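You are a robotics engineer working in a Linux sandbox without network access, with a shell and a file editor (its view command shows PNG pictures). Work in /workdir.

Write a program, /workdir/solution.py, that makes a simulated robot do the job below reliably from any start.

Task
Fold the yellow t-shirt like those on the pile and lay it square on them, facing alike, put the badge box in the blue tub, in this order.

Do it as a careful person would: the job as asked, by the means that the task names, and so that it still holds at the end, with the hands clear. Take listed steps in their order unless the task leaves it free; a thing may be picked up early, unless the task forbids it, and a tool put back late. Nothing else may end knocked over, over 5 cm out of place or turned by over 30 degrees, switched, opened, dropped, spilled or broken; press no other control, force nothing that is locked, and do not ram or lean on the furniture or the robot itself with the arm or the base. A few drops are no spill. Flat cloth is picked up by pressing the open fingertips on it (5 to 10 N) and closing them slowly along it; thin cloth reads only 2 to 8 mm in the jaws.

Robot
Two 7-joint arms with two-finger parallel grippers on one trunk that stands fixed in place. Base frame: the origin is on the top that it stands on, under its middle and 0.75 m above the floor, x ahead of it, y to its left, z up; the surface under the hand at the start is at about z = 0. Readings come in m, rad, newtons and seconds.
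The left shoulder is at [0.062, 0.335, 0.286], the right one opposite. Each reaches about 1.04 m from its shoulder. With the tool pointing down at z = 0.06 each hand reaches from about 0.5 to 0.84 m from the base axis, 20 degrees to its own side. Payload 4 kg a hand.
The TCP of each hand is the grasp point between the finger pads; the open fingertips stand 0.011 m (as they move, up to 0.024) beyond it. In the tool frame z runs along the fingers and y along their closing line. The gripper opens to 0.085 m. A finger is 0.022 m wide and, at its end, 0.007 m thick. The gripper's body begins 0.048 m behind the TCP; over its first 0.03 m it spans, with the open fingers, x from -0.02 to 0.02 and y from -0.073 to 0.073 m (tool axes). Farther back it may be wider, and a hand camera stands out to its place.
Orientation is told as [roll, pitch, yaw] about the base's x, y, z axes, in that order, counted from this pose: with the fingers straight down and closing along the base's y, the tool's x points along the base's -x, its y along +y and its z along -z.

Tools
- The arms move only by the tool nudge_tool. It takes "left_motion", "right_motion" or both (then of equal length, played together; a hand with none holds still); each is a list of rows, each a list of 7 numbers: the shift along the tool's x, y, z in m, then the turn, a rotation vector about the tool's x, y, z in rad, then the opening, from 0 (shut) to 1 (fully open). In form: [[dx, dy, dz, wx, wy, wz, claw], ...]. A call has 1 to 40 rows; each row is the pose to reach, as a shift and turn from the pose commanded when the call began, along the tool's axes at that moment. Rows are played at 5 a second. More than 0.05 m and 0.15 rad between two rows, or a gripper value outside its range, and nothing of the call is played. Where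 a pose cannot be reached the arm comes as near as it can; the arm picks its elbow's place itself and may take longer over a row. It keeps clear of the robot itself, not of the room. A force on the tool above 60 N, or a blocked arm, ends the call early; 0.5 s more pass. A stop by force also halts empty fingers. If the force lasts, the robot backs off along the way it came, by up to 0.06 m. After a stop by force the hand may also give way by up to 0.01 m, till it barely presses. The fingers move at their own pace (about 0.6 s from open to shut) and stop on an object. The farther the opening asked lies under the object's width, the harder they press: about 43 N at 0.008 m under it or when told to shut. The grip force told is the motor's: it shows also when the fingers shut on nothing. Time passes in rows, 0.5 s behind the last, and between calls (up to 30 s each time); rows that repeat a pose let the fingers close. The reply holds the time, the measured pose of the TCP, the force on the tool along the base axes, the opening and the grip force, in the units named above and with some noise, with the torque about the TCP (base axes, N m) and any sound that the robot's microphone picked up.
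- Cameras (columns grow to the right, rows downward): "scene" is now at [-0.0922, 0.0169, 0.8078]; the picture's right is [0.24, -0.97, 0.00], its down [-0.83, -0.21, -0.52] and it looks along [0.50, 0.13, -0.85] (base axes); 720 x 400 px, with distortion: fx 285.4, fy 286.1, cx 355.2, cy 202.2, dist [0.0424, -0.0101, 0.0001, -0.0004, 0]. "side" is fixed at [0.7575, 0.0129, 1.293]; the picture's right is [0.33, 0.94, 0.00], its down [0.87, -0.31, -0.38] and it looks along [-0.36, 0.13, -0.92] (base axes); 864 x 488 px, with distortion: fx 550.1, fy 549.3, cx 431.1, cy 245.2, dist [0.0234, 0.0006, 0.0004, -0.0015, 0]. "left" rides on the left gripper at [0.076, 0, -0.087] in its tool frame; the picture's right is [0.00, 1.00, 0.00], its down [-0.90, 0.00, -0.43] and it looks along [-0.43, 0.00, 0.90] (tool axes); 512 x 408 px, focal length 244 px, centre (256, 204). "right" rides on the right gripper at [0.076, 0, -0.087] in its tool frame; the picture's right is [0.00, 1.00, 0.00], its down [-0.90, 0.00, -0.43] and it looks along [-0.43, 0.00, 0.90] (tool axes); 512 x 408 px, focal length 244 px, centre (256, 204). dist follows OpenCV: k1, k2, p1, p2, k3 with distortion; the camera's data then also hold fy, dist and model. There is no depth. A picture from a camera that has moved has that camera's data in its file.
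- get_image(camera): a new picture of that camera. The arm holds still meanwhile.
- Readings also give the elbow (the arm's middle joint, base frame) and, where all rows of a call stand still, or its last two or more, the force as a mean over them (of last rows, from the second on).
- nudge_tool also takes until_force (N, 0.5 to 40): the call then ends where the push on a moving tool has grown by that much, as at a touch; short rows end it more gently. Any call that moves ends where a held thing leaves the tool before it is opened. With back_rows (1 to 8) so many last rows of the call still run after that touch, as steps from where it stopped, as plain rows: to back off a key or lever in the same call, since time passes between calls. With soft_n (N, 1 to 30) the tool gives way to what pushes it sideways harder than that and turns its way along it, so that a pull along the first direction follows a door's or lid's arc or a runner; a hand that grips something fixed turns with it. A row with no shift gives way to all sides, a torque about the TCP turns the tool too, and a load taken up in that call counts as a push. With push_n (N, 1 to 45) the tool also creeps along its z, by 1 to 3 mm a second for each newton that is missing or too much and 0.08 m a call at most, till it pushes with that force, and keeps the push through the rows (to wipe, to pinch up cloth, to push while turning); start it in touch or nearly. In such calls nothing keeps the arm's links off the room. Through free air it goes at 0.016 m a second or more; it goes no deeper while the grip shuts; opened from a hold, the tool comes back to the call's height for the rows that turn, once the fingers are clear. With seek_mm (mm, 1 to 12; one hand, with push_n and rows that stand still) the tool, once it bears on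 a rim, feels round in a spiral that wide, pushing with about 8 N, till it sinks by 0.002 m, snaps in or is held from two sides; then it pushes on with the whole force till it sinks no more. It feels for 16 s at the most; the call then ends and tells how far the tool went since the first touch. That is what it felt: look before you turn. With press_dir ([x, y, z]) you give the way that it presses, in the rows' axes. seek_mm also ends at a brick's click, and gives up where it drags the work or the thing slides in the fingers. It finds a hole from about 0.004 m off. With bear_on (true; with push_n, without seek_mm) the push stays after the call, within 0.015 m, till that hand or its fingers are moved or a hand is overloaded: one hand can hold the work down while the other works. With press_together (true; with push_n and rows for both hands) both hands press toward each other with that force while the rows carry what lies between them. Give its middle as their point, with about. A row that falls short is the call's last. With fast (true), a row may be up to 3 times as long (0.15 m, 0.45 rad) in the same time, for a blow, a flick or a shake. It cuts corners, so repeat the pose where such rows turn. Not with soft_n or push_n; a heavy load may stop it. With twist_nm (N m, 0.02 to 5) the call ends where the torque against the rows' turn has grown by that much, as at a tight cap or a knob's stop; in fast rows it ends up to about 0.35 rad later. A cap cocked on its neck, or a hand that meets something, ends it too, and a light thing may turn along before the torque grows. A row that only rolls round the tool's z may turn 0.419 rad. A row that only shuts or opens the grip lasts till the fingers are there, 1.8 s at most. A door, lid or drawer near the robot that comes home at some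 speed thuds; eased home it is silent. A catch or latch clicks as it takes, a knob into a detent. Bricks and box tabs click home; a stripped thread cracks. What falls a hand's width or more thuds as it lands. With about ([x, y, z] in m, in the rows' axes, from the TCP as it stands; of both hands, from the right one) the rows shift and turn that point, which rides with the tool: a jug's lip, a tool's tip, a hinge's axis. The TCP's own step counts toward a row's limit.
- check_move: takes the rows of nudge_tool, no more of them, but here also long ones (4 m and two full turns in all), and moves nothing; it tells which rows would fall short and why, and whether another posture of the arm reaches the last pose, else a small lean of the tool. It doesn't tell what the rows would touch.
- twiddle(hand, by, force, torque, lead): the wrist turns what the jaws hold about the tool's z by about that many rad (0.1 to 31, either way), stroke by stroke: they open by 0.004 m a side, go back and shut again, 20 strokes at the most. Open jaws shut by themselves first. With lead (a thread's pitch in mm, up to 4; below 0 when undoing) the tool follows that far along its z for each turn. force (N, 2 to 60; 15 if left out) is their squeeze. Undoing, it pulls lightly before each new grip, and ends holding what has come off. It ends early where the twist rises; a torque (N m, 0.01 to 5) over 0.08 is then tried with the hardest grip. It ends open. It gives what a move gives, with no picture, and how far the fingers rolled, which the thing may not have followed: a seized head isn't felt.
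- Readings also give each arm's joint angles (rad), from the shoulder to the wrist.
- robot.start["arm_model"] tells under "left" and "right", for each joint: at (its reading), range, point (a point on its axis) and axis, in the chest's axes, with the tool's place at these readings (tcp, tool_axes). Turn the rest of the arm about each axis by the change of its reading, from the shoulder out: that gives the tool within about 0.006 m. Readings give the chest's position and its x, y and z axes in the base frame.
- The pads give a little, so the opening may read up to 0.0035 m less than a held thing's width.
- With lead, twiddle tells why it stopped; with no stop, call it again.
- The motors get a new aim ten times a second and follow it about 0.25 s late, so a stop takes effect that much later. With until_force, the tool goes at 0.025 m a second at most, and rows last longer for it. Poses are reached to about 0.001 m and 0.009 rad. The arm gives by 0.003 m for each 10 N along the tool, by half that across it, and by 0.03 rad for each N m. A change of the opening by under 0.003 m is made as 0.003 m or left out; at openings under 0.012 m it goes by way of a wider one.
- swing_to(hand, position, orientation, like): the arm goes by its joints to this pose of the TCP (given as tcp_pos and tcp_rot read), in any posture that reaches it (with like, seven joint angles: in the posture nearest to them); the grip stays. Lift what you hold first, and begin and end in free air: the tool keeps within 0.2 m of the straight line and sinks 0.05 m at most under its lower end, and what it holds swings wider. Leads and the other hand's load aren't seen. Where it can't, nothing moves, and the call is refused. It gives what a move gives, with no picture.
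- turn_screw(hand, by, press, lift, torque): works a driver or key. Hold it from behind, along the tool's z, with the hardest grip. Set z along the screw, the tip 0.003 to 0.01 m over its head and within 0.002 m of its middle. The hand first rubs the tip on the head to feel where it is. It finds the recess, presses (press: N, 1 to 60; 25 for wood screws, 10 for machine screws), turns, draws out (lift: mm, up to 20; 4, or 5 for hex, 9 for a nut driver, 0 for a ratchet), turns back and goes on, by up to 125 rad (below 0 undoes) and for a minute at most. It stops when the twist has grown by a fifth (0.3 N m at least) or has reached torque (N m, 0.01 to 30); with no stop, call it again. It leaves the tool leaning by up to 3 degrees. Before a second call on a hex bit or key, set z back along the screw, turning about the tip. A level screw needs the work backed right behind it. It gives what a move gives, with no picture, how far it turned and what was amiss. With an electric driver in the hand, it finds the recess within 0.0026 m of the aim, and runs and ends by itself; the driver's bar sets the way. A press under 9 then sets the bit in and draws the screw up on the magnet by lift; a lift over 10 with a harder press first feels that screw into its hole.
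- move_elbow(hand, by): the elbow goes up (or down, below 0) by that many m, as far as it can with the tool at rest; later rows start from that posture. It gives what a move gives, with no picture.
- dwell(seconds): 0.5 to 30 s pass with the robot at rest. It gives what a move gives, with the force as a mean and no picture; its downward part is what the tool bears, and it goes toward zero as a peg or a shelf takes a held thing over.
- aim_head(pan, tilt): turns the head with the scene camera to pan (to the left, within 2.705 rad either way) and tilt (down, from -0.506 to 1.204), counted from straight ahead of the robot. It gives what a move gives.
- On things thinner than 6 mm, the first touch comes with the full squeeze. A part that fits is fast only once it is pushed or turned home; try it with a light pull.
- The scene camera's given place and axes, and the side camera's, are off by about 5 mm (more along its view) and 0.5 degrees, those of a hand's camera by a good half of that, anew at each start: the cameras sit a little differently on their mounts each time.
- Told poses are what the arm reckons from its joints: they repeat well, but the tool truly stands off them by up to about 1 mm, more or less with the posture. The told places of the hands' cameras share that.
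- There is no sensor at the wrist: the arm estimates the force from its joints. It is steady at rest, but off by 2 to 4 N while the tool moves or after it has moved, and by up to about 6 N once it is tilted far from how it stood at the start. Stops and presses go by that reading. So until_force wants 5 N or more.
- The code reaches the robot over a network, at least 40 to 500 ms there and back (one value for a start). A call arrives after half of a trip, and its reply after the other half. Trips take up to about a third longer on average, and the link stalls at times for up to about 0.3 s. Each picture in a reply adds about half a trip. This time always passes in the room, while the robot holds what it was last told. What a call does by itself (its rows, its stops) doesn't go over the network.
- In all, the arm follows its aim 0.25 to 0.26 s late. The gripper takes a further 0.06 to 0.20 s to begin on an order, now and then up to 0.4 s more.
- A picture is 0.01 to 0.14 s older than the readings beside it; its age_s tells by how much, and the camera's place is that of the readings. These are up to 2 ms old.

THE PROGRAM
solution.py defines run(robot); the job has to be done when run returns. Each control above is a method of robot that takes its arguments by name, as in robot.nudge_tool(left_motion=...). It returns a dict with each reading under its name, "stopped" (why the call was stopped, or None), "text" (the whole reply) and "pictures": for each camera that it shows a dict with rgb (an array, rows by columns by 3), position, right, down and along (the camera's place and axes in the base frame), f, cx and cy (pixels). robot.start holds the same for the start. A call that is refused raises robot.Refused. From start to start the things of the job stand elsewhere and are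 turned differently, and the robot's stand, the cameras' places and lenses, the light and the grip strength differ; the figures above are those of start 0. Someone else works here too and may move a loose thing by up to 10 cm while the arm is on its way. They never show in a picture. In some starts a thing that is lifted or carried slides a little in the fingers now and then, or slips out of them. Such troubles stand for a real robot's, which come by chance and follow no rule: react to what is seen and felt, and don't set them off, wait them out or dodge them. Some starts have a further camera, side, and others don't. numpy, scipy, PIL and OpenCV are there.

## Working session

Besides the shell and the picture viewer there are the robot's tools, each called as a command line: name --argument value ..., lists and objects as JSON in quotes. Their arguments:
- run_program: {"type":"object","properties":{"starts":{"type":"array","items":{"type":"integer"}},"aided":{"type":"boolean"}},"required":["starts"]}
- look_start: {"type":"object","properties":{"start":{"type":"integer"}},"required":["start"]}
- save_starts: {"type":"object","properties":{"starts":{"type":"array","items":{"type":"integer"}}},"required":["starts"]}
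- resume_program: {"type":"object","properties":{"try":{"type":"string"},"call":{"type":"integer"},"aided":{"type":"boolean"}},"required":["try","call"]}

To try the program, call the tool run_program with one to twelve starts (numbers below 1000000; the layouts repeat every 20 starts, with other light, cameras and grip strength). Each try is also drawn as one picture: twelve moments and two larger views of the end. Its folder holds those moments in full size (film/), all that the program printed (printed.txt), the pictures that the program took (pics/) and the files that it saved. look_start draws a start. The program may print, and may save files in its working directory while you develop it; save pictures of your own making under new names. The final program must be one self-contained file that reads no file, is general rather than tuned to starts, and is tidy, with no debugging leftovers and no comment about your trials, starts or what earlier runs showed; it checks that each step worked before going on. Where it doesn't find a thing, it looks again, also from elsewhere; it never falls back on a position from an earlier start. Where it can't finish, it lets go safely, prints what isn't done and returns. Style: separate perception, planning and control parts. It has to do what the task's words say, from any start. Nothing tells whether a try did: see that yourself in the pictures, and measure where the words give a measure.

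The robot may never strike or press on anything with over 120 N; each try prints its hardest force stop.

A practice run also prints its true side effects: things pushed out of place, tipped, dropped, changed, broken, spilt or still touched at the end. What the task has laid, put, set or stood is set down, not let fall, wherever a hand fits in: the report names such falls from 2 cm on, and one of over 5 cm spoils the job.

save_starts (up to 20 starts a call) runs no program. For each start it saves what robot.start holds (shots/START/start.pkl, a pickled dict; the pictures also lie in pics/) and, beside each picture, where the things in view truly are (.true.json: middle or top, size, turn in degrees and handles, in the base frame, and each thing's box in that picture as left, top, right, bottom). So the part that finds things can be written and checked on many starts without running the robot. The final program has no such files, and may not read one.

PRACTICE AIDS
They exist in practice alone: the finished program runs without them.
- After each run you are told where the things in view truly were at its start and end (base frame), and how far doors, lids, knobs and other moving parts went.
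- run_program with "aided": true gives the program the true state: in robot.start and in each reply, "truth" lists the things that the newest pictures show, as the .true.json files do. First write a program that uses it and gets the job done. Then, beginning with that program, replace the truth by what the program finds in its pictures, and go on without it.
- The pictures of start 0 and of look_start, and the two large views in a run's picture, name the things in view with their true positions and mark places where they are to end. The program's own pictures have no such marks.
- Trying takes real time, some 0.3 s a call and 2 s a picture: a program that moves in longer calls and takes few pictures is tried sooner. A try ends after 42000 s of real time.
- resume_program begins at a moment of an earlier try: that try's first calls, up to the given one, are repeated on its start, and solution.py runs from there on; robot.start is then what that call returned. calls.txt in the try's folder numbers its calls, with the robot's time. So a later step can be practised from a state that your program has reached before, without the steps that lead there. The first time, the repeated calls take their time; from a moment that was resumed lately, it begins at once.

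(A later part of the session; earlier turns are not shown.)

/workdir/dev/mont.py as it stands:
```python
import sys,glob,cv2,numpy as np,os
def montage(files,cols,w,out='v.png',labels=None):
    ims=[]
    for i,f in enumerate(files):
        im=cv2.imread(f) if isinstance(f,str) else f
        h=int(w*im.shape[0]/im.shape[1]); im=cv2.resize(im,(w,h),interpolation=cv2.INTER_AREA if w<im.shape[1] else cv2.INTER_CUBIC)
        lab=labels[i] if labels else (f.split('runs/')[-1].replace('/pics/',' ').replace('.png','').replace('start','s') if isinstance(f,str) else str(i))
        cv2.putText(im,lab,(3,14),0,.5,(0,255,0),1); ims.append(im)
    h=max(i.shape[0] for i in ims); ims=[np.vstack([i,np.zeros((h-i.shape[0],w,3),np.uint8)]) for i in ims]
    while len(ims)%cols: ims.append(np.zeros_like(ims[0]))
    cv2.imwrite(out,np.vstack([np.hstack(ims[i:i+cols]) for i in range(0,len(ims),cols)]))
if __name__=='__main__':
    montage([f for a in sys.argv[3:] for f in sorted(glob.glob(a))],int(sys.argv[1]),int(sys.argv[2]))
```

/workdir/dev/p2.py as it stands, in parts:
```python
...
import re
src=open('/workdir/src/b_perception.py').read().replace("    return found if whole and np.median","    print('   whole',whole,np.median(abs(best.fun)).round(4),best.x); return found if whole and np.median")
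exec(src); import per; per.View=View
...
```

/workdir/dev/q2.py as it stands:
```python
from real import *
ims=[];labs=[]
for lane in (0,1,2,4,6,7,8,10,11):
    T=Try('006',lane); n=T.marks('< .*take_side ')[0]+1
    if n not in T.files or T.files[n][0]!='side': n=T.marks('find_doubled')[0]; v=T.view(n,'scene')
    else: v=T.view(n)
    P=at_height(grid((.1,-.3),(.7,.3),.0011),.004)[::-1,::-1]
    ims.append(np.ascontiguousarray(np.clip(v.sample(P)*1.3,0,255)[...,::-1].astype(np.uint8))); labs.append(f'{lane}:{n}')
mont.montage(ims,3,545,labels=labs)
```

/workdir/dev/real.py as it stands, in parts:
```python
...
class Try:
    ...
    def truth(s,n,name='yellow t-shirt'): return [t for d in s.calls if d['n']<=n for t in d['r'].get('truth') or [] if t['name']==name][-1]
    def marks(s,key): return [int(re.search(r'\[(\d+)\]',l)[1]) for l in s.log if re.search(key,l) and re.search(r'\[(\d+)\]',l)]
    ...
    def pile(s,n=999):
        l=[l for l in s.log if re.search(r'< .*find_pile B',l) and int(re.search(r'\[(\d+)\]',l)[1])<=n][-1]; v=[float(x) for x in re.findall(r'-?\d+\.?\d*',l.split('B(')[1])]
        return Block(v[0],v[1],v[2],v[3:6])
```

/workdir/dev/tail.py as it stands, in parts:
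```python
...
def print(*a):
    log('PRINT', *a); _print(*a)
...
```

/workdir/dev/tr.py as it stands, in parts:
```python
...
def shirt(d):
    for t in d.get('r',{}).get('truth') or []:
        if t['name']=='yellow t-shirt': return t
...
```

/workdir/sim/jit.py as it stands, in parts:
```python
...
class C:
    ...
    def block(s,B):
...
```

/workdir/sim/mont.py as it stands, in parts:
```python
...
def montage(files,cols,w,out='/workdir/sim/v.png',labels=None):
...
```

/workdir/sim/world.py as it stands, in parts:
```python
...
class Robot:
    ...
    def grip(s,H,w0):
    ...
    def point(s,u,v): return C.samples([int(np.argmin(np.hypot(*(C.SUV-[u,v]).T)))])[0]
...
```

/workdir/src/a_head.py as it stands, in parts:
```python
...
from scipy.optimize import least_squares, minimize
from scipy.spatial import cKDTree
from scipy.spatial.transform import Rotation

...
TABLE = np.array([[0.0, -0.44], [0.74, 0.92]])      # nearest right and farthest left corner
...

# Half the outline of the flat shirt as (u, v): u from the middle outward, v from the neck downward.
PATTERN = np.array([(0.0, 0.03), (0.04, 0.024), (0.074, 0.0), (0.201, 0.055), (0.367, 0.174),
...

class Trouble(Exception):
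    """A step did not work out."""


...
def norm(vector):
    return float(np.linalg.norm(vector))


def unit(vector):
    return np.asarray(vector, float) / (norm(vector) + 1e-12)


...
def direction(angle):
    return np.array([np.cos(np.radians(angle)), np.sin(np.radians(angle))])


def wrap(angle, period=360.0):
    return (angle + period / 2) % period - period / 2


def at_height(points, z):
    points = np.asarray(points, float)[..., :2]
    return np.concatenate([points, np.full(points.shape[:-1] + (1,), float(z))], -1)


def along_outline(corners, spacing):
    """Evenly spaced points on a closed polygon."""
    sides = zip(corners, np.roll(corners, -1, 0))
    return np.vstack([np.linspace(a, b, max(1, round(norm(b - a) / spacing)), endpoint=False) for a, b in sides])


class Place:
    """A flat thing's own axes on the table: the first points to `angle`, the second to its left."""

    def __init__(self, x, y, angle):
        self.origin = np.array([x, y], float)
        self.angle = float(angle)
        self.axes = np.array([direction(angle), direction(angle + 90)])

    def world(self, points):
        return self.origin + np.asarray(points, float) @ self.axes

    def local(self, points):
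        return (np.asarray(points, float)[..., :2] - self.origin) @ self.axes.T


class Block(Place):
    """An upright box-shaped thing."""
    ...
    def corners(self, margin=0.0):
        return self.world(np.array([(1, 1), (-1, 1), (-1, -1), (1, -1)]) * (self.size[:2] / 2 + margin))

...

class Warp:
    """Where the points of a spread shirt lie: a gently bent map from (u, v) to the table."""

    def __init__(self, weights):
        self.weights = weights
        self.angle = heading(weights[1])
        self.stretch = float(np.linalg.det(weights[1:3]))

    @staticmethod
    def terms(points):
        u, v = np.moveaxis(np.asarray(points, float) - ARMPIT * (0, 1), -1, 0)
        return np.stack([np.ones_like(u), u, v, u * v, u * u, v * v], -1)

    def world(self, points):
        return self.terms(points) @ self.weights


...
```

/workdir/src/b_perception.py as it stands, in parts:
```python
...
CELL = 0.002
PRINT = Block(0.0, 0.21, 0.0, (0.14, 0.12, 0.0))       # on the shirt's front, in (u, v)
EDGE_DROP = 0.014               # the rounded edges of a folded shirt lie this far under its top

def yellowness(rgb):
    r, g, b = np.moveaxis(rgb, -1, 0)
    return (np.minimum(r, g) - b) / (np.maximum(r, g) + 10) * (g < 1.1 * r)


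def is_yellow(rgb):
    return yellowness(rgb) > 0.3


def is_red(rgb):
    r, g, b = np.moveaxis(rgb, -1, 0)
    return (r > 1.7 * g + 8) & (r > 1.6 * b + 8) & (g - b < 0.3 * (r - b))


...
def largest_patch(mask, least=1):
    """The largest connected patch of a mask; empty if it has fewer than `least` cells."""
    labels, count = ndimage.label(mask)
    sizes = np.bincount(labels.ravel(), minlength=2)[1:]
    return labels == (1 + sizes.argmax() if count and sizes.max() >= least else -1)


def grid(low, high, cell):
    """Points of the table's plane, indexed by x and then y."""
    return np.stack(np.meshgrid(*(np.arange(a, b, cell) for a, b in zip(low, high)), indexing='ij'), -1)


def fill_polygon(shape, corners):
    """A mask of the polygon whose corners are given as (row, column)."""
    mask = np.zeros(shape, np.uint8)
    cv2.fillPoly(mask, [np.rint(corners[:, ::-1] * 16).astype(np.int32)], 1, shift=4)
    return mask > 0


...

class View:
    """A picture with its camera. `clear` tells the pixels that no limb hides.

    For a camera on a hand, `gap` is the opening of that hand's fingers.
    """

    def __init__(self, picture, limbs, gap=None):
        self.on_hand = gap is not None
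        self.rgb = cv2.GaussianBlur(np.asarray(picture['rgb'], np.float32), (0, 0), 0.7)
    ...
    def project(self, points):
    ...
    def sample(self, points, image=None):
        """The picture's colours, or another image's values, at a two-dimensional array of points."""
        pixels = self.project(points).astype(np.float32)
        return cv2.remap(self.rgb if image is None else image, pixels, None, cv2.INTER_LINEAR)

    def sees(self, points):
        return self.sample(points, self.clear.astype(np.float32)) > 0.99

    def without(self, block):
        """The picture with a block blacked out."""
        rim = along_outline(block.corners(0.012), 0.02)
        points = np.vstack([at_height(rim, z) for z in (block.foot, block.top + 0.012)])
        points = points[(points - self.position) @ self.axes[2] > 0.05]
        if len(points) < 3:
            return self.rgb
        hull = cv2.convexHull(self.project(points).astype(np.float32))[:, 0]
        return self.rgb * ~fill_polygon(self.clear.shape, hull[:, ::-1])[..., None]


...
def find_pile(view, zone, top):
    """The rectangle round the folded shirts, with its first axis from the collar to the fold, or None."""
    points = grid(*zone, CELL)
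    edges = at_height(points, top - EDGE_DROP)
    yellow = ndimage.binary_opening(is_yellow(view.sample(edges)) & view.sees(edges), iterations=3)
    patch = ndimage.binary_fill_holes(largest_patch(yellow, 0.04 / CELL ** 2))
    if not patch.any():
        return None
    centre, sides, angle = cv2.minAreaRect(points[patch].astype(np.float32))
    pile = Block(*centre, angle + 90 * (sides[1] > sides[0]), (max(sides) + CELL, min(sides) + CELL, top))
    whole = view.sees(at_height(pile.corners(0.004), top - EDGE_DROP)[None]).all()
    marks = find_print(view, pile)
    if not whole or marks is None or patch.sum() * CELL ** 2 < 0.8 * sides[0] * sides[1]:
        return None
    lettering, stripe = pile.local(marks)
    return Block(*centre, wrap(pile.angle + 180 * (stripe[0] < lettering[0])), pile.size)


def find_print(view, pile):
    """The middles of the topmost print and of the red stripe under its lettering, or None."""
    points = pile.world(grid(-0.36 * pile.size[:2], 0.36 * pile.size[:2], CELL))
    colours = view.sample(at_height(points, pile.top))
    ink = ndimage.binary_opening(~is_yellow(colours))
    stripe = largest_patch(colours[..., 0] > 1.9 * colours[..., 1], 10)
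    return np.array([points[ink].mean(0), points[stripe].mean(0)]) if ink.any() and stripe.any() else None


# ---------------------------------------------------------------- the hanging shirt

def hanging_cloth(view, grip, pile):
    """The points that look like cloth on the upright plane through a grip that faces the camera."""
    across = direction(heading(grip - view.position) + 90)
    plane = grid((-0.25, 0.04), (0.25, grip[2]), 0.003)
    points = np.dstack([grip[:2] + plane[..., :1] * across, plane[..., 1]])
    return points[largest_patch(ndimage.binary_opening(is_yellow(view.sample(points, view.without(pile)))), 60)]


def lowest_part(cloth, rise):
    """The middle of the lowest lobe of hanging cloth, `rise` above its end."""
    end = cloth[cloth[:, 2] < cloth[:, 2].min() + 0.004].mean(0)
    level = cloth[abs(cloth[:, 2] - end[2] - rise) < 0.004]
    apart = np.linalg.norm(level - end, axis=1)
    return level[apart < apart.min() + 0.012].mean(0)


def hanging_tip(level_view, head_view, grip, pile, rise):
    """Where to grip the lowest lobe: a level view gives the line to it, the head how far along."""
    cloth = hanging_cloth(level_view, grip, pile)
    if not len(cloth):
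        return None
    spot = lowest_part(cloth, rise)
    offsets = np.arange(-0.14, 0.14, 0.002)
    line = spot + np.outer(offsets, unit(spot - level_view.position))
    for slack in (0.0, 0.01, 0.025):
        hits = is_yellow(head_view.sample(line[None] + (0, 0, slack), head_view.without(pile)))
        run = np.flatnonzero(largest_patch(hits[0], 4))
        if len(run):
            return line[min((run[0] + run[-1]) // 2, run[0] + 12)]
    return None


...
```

```bash
cd /workdir/dev; python q2.py; cat ../sim/mont.py
```

```text
import sys,glob,cv2,numpy as np,os
def montage(files,cols,w,out='/workdir/sim/v.png',labels=None):
    ims=[]
    for i,f in enumerate(files):
        im=cv2.imread(f) if isinstance(f,str) else f
        h=int(w*im.shape[0]/im.shape[1]); im=cv2.resize(im,(w,h),interpolation=cv2.INTER_AREA if w<im.shape[1] else cv2.INTER_CUBIC)
        lab=labels[i] if labels else (f.split('runs/')[-1].replace('/pics/',' ').replace('.png','').replace('start','s') if isinstance(f,str) else str(i))
        cv2.putText(im,lab,(3,14),0,.5,(0,255,0),1); ims.append(im)
    h=max(i.shape[0] for i in ims); ims=[np.vstack([i,np.zeros((h-i.shape[0],w,3),np.uint8)]) for i in ims]
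    while len(ims)%cols: ims.append(np.zeros_like(ims[0]))
    cv2.imwrite(out,np.vstack([np.hstack(ims[i:i+cols]) for i in range(0,len(ims),cols)]))
if __name__=='__main__':
    montage([f for a in sys.argv[3:] for f in sorted(glob.glob(a))],int(sys.argv[1]),int(sys.argv[2]))
```

View /workdir/sim/v.png

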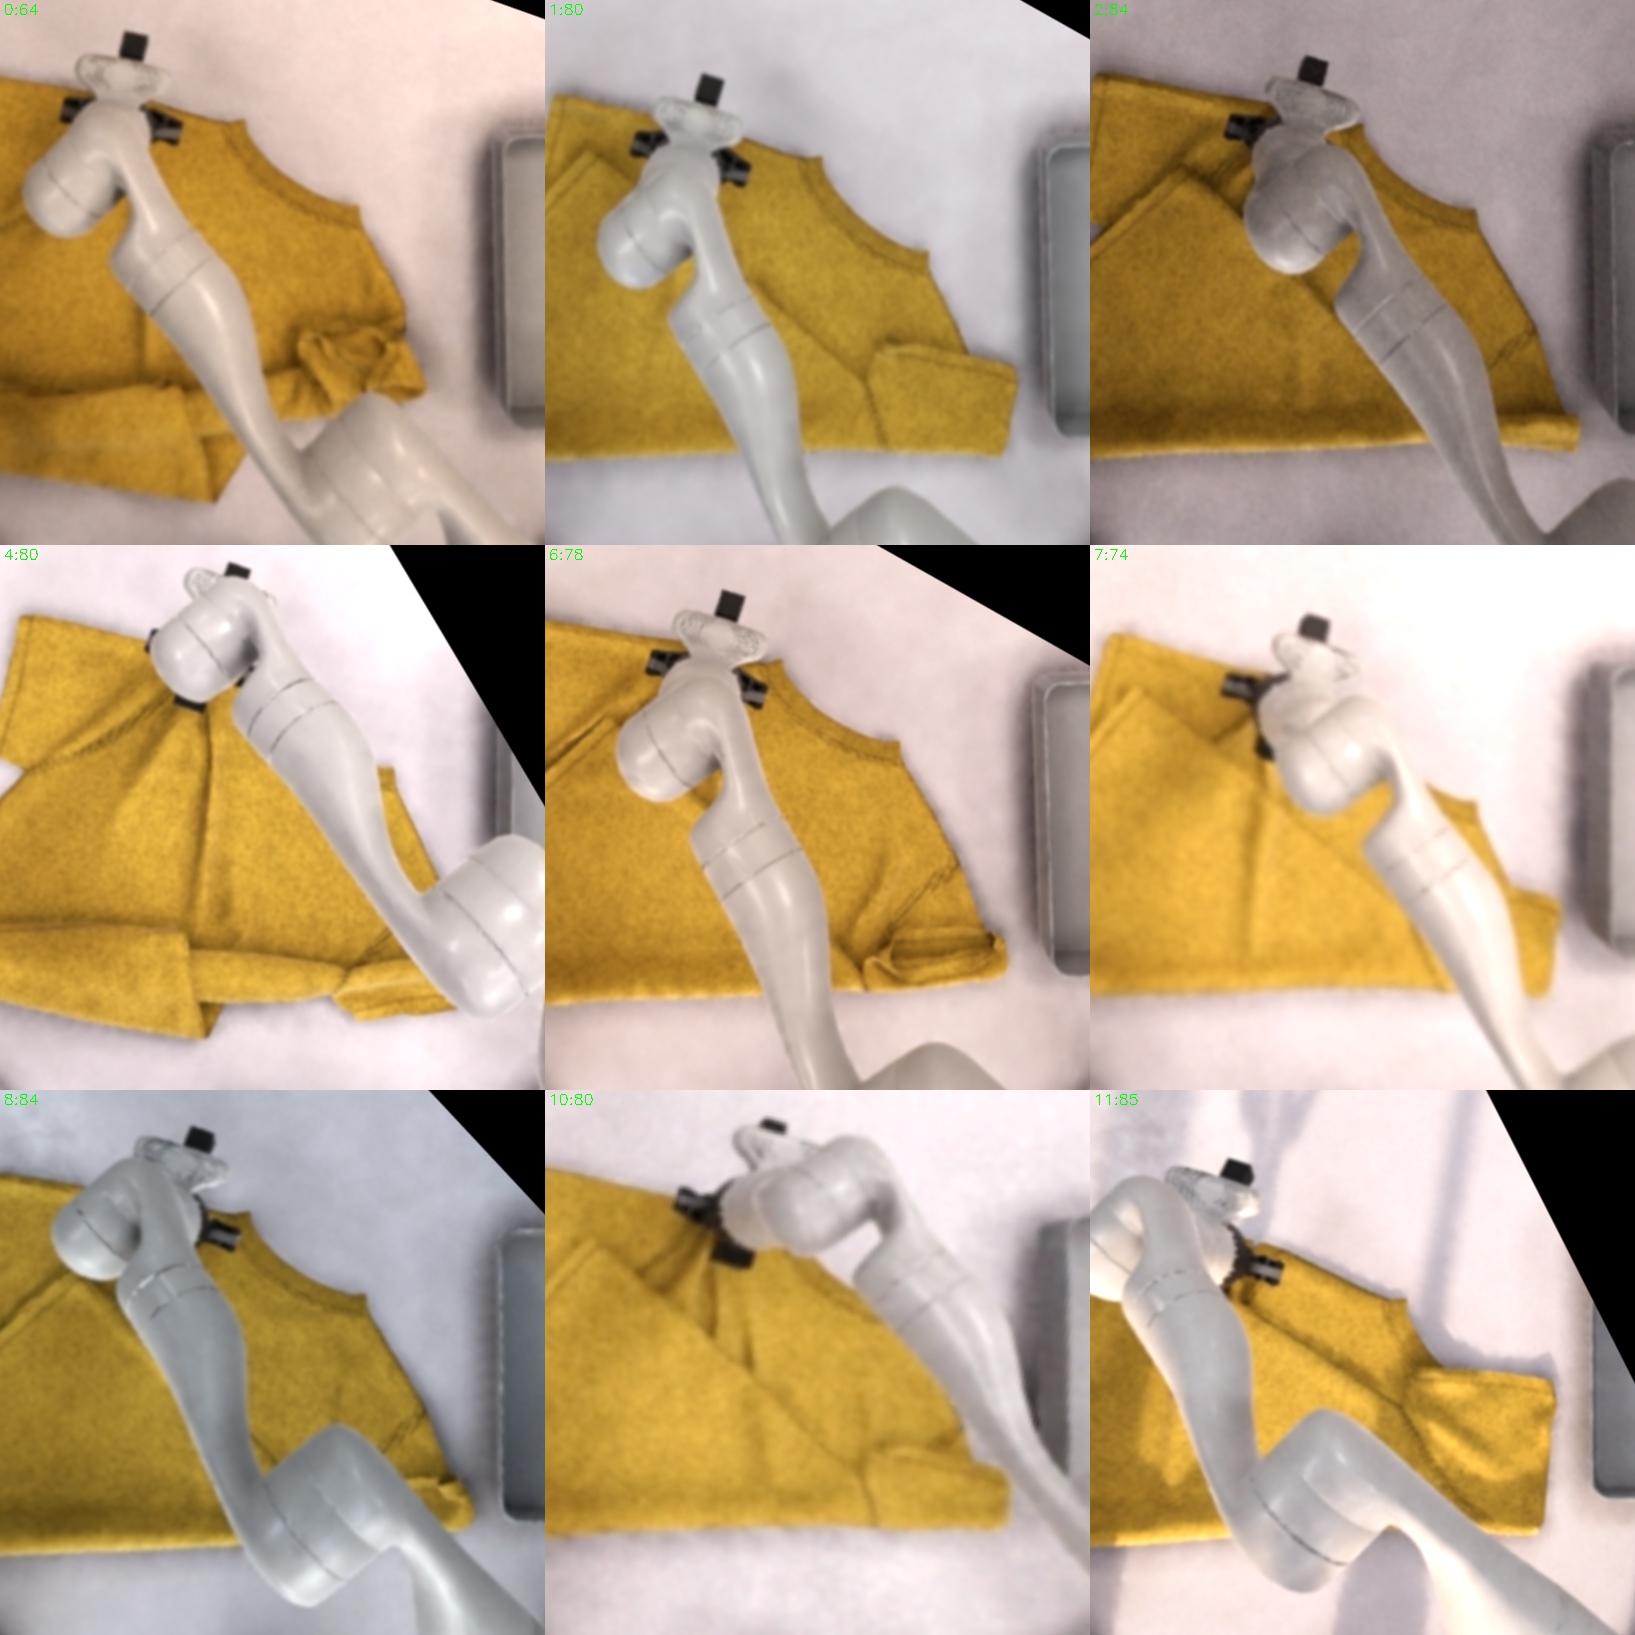

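```bash
cd /workdir; mkdir -p old/v6; cp src/*.py dev/tail.py dev/b1.py sim/go.py old/v6/
python - <<'EOF'
import re
s=open('src/a_head.py').read()
a=s.index('class Warp:'); 
s=s[:a]+'''def collar_place(pile):
    """The (u, v) axes of the pile's topmost shirt."""
    return Place(*pile.world((-pile.size[0] / 2, 0)), pile.angle - 90)


def top_edge(u):
    """The points of the shirt's neckline and shoulders at some u."""
    return np.stack([u, np.interp(np.abs(u), *TOP_EDGE.T)], -1)


'''
a=s.index('# Half the outline'); b=s.index('class Trouble')
s=s[:a]+'''# Points of the flat shirt are (u, v): u from the middle outward, v from the neck downward.
TOP_EDGE = np.array([(0.0, 0.03), (0.04, 0.024), (0.074, 0.0), (0.201, 0.055), (0.367, 0.174)])
HALF_SPAN, HALF_WIDTH, SHIRT_LENGTH = 0.367, 0.235, 0.675
PRINT_ZONE = np.array([[-0.1, 0.11], [0.1, 0.3]])


'''+s[b:]
a=s.index('def along_outline'); b=s.index('class Place')
s=s[:a]+'''def grid(low, high, cell):
    """Points of a plane, indexed by their first and then their second coordinate."""
    return np.stack(np.meshgrid(*(np.arange(a, b, cell) for a, b in zip(low, high)), indexing='ij'), -1)


'''+s[b:]
s=s.replace('from scipy.spatial import cKDTree\n','')
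open('src/a_head.py','w').write(s)

s=open('src/b_perception.py').read()
s=s.replace("PRINT = Block(0.0, 0.21, 0.0, (0.14, 0.12, 0.0))       # on the shirt's front, in (u, v)\n",'')
a=s.index('def grid('); b=s.index('class View:')
s=s[:a]+s[b:]
s=s.replace('''def is_red(rgb):''','''def inkiness(rgb):
    """From 0 on plain yellow cloth to 1 on its print."""
    yellow = yellowness(rgb)
    return np.clip(1.3 - 1.5 * yellow / np.median(yellow[yellow > 0.3]), 0, 1) if (yellow > 0.3).any() else 0 * yellow


def is_red(rgb):''')
s=s.replace('''        rim = along_outline(block.corners(0.012), 0.02)
''','''        corners = block.corners(0.012)
        rim = np.linspace(corners, np.roll(corners, 1, 0), 20).reshape(-1, 2)
''').replace('''        hull = cv2.convexHull(self.project(points).astype(np.float32))[:, 0]
        return self.rgb * ~fill_polygon(self.clear.shape, hull[:, ::-1])[..., None]
''','''        hull = cv2.convexHull(np.rint(self.project(points)).astype(np.int32))
        return cv2.fillPoly(self.rgb.copy(), [hull], (0, 0, 0))
''')
s=s.replace('marks = find_print(view, pile)','marks = find_marks(view, pile)').replace('def find_print(view, pile):','def find_marks(view, pile):')
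s=s.replace('''# ---------------------------------------------------------------- the hanging shirt
''','''def read_print(view, pile):
    """The ink on the pile's topmost shirt, over the cells of PRINT_ZONE."""
    return inkiness(view.sample(at_height(collar_place(pile).world(grid(*PRINT_ZONE, CELL)), pile.top)))


# ---------------------------------------------------------------- the hanging shirt
''')
a=s.index('def hanging_tip(')
s=s[:a]+'''def hanging_tip(level_view, head_view, grip, pile, rise, depth):
    """Where to grip the lowest lobe, `rise` above its end, or None.

    A level view gives the line to it and the head a stretch of that line. The point of this stretch
    is taken that is nearest to `depth` beyond the plumb line of the grip.
    """
    cloth = hanging_cloth(level_view, grip, pile)
    if not len(cloth):
        return None
    spot = lowest_part(cloth, rise)
    sight = unit(spot - level_view.position)
    depths = np.arange(-0.14, 0.14, 0.002)
    colours = head_view.without(pile)
    for slack in (0.0, 0.01, 0.025):
        hits = is_yellow(head_view.sample(spot + np.outer(depths, sight)[None] + (0, 0, slack), colours))
        stretch = depths[largest_patch(hits[0], 4)]
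        if len(stretch):
            margin = min(0.024, np.ptp(stretch) / 2)
            return spot + sight * np.clip(depth, stretch[0] + margin, stretch[-1] - margin)
    return None


def shows_print(view, stance):
    """Whether a shirt that hangs from its shoulders at a stance has its print toward a camera."""
    plane = grid((-0.1, -0.3), (0.1, -0.03), 0.003)
    points = np.dstack([stance[:2] + plane[..., :1] * direction(stance[3]), stance[2] + plane[..., 1]])
    yellow = is_yellow(view.sample(points))
    ink = ndimage.binary_fill_holes(yellow) & ~yellow & view.sees(points)
    return ink.sum() * 0.003 ** 2 > 0.001


# ---------------------------------------------------------------- the lying shirt

class Cloth:
    """The shirt as seen from above, each spot taken from the best view of it; `pile` is left out."""

    def __init__(self, views, pile, height=0.004):
        self.points = grid(*TABLE, CELL)
        points = at_height(self.points, height)
        colours = np.zeros(points.shape, np.float32)
        coarseness = np.full(points.shape[:2], np.inf)
        for view in views:
            distance = np.linalg.norm(points - view.position, axis=-1) * (1 if view.on_hand else 10)
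            better = view.sees(points) & (distance < coarseness)
            colours[better] = view.sample(points, view.without(pile) if pile else None)[better]
            coarseness[better] = distance[better]
        self.seen = np.isfinite(coarseness)
        yellow = ndimage.binary_opening(is_yellow(colours), iterations=2)
        self.mask = ndimage.binary_fill_holes(largest_patch(yellow, 0.004 / CELL ** 2))
        bare = np.pad(self.seen & ~self.mask, 1)
        self.outside_by = CELL * (ndimage.distance_transform_edt(~self.mask)
                                  - ndimage.distance_transform_edt(~bare)[1:-1, 1:-1])
        self.ink = np.float32(inkiness(colours) * (self.mask & self.seen & (self.outside_by < -0.01)))

    @staticmethod
    def _read(layer, points):
        cells = (np.atleast_2d(points) - TABLE[0]) / CELL
        return ndimage.map_coordinates(layer, np.moveaxis(cells, -1, 0), output=float, order=1, mode='nearest')

    def distance(self, points):
        """How far points lie outside the cloth; negative on it."""
        return self._read(self.outside_by, points)

    def thickest_spot(self):
        return self.points.reshape(-1, 2)[ndimage.distance_transform_edt(self.mask).argmax()]

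    def edge(self, point, outward, reach=0.06):
        """Where the cloth ends on the way outward through a point."""
        line = point + np.outer(np.arange(reach, -reach, -0.001), outward)
        return line[np.argmax(np.r_[self.distance(line)[:-1] < 0, True])]

    def find_neck(self):
        """The shirt's place by the outline of its neck and shoulders, or None."""
        line = top_edge(np.linspace(-0.13, 0.13, 27)) - TOP_EDGE[2]

        def misfits(origins, angle):
            on, under = (self.distance(origins[..., None, :] + Place(0, 0, angle).world(part))
                         for part in (line, line[::3] + (0, 0.03)))
            return np.concatenate([on, np.maximum(under + 0.015, 0)], -1)

        rim = self.points[self.mask & (self.outside_by > -1.5 * CELL)][::2]
        if not len(rim):
            return None
        angles = np.arange(0, 360, 6)
        costs = np.array([abs(misfits(rim, angle)).mean(-1) for angle in angles])
        i, j = np.unravel_index(costs.argmin(), costs.shape)
        best = least_squares(lambda p: misfits(p[:2], p[2]), [*rim[j], angles[i]], x_scale=(1, 1, 500))
        self.neck_misfit = norm(best.fun) / np.sqrt(len(line))
        return Place(*Place(*best.x).world(-TOP_EDGE[2]), best.x[2]) if self.neck_misfit < 0.0045 else None

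    def find_print(self, ink):
        """The shirt's place by its print, whose ink is given, or None."""
        middle = PRINT_ZONE.mean(0)
        cells = grid(*PRINT_ZONE, CELL) - middle
        centred = np.float32(ink - ink.mean())

        def peak(angle):
            turn = cv2.getRotationMatrix2D(tuple((np.array(ink.shape[::-1]) - 1) / 2), float(angle), 1.0)
            scores = cv2.filter2D(self.ink, -1, cv2.warpAffine(centred, turn, ink.shape[::-1]))
            return scores.max(), *self.points.reshape(-1, 2)[scores.argmax()], angle

        def unlikeness(p):
            seen = self._read(self.ink, Place(*p).world(cells))
            return 1 - unit((seen - seen.mean()).ravel()) @ unit(centred.ravel())

        start = np.array(max(map(peak, range(0, 360, 8)))[1:])
        best = minimize(unlikeness, start, method='Nelder-Mead',
                        options={'initial_simplex': start + np.vstack([np.zeros(3), np.diag([0.004, 0.004, 3])]),
                                 'xatol': 0.1, 'fatol': 1e-4})
        self.print_misfit = best.fun
        return Place(*Place(*best.x).world(-middle), wrap(best.x[2])) if best.fun < 0.5 else None
'''
open('src/b_perception.py','w').write(s)
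EOF
cat > dev/q3.py <<'EOF'
from real import *
import time
ims=[];labs=[]
def draw(c,pl,col,im):
    if pl is None: return
    u=np.linspace(-.367,.367,60); P=np.vstack([top_edge(u),[(.235,.28),(.235,.365),(-.235,.365),(-.235,.28)]])
    cv2.polylines(im,[np.rint(((pl.world(P)-TABLE[0])/CELL)[:,::-1]).astype(np.int32)],True,col)
for lane in range(12):
    T=Try('006',lane)
    n=T.marks('< .*find_pile B')[-1]; pile=T.pile(); ink=read_print(T.view(n,'left'),pile)
    sets=[]
    for n in T.marks('find_doubled')[:1]: sets.append((n,[T.view(n,'scene')]))
    for n in T.marks('< .* assess')[1:]: sets.append((n,[T.view(n,c) for c in('left','right','scene')]))
    for n,vs in sets:
        t=time.time(); c=Cloth(vs,pile); t1=time.time(); c.neck_misfit=9; a=c.find_neck(); t2=time.time(); b=c.find_print(ink); t3=time.time()
        print(lane,n,f'neck {c.neck_misfit:.4f}',a and (a.origin,round(a.angle)),f'print {c.print_misfit:.2f}',b and (b.origin,round(b.angle)),f'{t1-t:.2f} {t2-t1:.2f} {t3-t2:.2f}')
        im=np.dstack([c.mask*200,c.ink*255,~c.seen*100]).astype(np.uint8); draw(c,a,(0,255,255),im); draw(c,b,(255,255,255),im)
        im[:ink.shape[0],-ink.shape[1]-150:-150]=(ink*255)[...,None]
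        ims.append(im[::-1,::-1][:,130:620].copy()); labs.append(f'{lane}:{n} {c.neck_misfit:.4f} {c.print_misfit:.2f}')
mont.montage(ims,4,450,labels=labs)
EOF
cd dev; python q3.py
```

```text
0 58 neck 0.0045 (array([ 0.428, -0.172]), 50) print 0.63 None 0.27 0.13 0.68
0 74 neck 0.0086 None print 0.08 (array([ 0.402, -0.204]), 2) 0.32 0.11 0.67
1 74 neck 0.0060 None print 0.69 None 0.13 0.09 0.66
1 90 neck 0.0091 None print 0.11 (array([ 0.413, -0.217]), 4) 0.29 0.12 0.68
2 78 neck 0.0063 None print 0.79 None 0.14 0.10 0.72
3 68 neck 0.0065 None print 0.65 None 0.15 0.11 0.78
4 74 neck 0.0047 None print 0.71 None 0.27 0.13 0.68
4 90 neck 0.0083 None print 0.25 (array([ 0.361, -0.178]), -3) 0.32 0.21 0.74
5 87 neck 0.0195 None print 0.65 None 0.45 0.10 0.82
6 72 neck 0.0055 None print 0.72 None 0.16 0.12 0.74
6 88 neck 0.0053 None print 0.46 (array([ 0.352, -0.21 ]), 0) 0.33 0.15 0.78
7 68 neck 0.0050 None print 0.67 None 0.15 0.10 0.70
7 84 neck 0.0059 None print 0.11 (array([ 0.381, -0.209]), 0) 0.37 0.14 0.77
8 78 neck 0.0053 None print 0.72 None 0.16 0.08 0.74
8 94 neck 0.0101 None print 0.57 None 0.36 0.11 0.63
9 81 neck 0.0197 None print 0.73 None 0.38 0.08 0.77
10 74 neck 0.0057 None print 0.69 None 0.20 0.13 0.68
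10 90 neck 0.0079 None print 0.31 (array([ 0.358, -0.21 ]), -5) 0.36 0.12 0.77
11 79 neck 0.0063 None print 0.65 None 0.19 0.11 0.76
11 95 neck 0.0058 None print 0.29 (array([ 0.46 , -0.214]), 7) 0.35 0.17 0.77
```

View /workdir/sim/v.png

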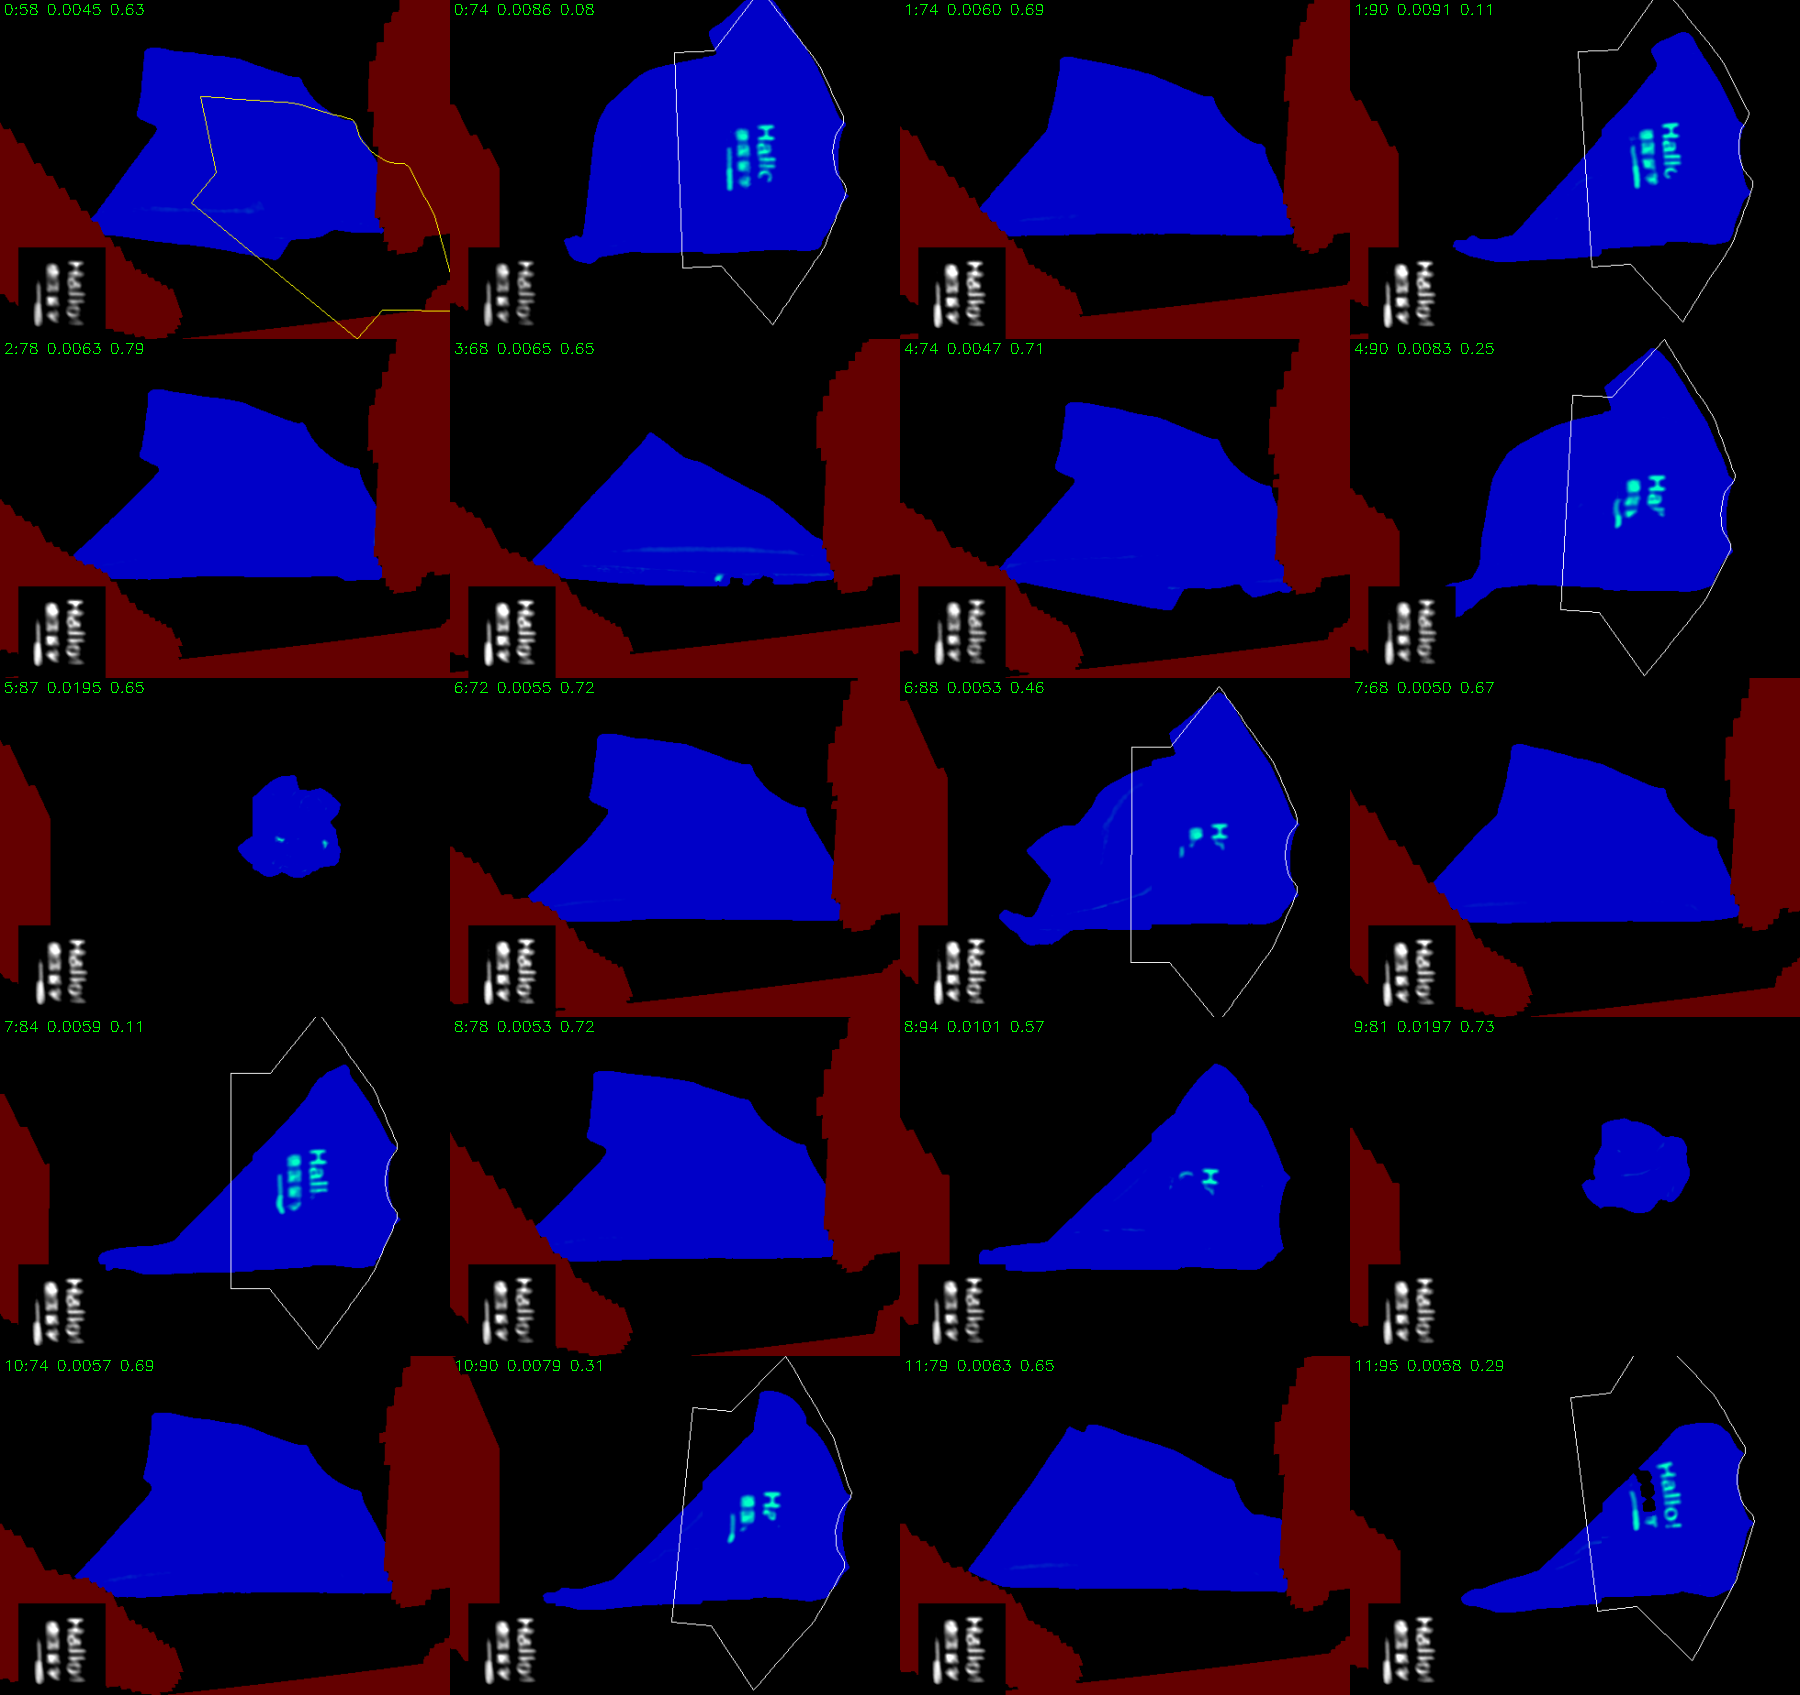

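```bash
cd /workdir/dev; cat > q4.py <<'EOF'
from real import *
ims=[];labs=[]
for lane in (0,1,2,4,6,7,8,10):
    T=Try('006',lane); pile=T.pile(); n=T.marks('find_doubled')[0]
    k=min(k for k,(c,f) in T.files.items() if k>n and c=='right'); v=T.view(k)
    t=T.truth(k); 
    P=at_height(grid((.2,-.25),(.74,.4),.001),.003)[::-1,::-1]
    ims.append(np.ascontiguousarray(np.clip(v.sample(P)*1.2,0,255)[...,::-1].astype(np.uint8))); labs.append(f'{lane}:{k}')
    print(lane,t.get('neck'),t.get('own_corners'))
mont.montage(ims,3,650,labels=labs)
EOF
python q4.py
```

```text
0 [0.495, -0.045, 0.002] [[0.278, 0.098, 0.008], [0.194, 0.538, 0.002], [0.615, 0.316, 0.004], [0.313, -0.147, 0.052]]
1 [0.454, -0.066, 0.002] [[0.547, 0.253, 0.006], [0.213, 0.573, 0.031], [0.601, 0.282, 0.009], [0.257, -0.223, 0.004]]
2 [0.487, -0.062, 0.002] [[0.525, 0.203, 0.007], [0.206, 0.558, 0.029], [0.617, 0.296, 0.004], [0.217, -0.228, 0.024]]
4 [0.472, -0.081, 0.002] [[0.262, 0.102, 0.005], [0.216, 0.557, 0.03], [0.611, 0.272, 0.005], [0.212, -0.234, 0.012]]
6 [0.498, -0.042, 0.002] [[0.518, 0.221, 0.006], [0.209, 0.571, 0.04], [0.621, 0.316, 0.003], [0.237, -0.219, 0.011]]
7 [0.431, -0.069, 0.002] [[0.542, 0.254, 0.008], [0.215, 0.572, 0.03], [0.592, 0.274, 0.007], [0.253, -0.219, 0.004]]
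8 [0.495, -0.044, 0.002] [[0.514, 0.219, 0.006], [0.207, 0.558, 0.038], [0.613, 0.315, 0.003], [0.233, -0.218, 0.023]]
10 [0.479, -0.05, 0.002] [[0.535, 0.249, 0.017], [0.205, 0.569, 0.037], [0.606, 0.304, 0.001], [0.229, -0.222, 0.003]]
```

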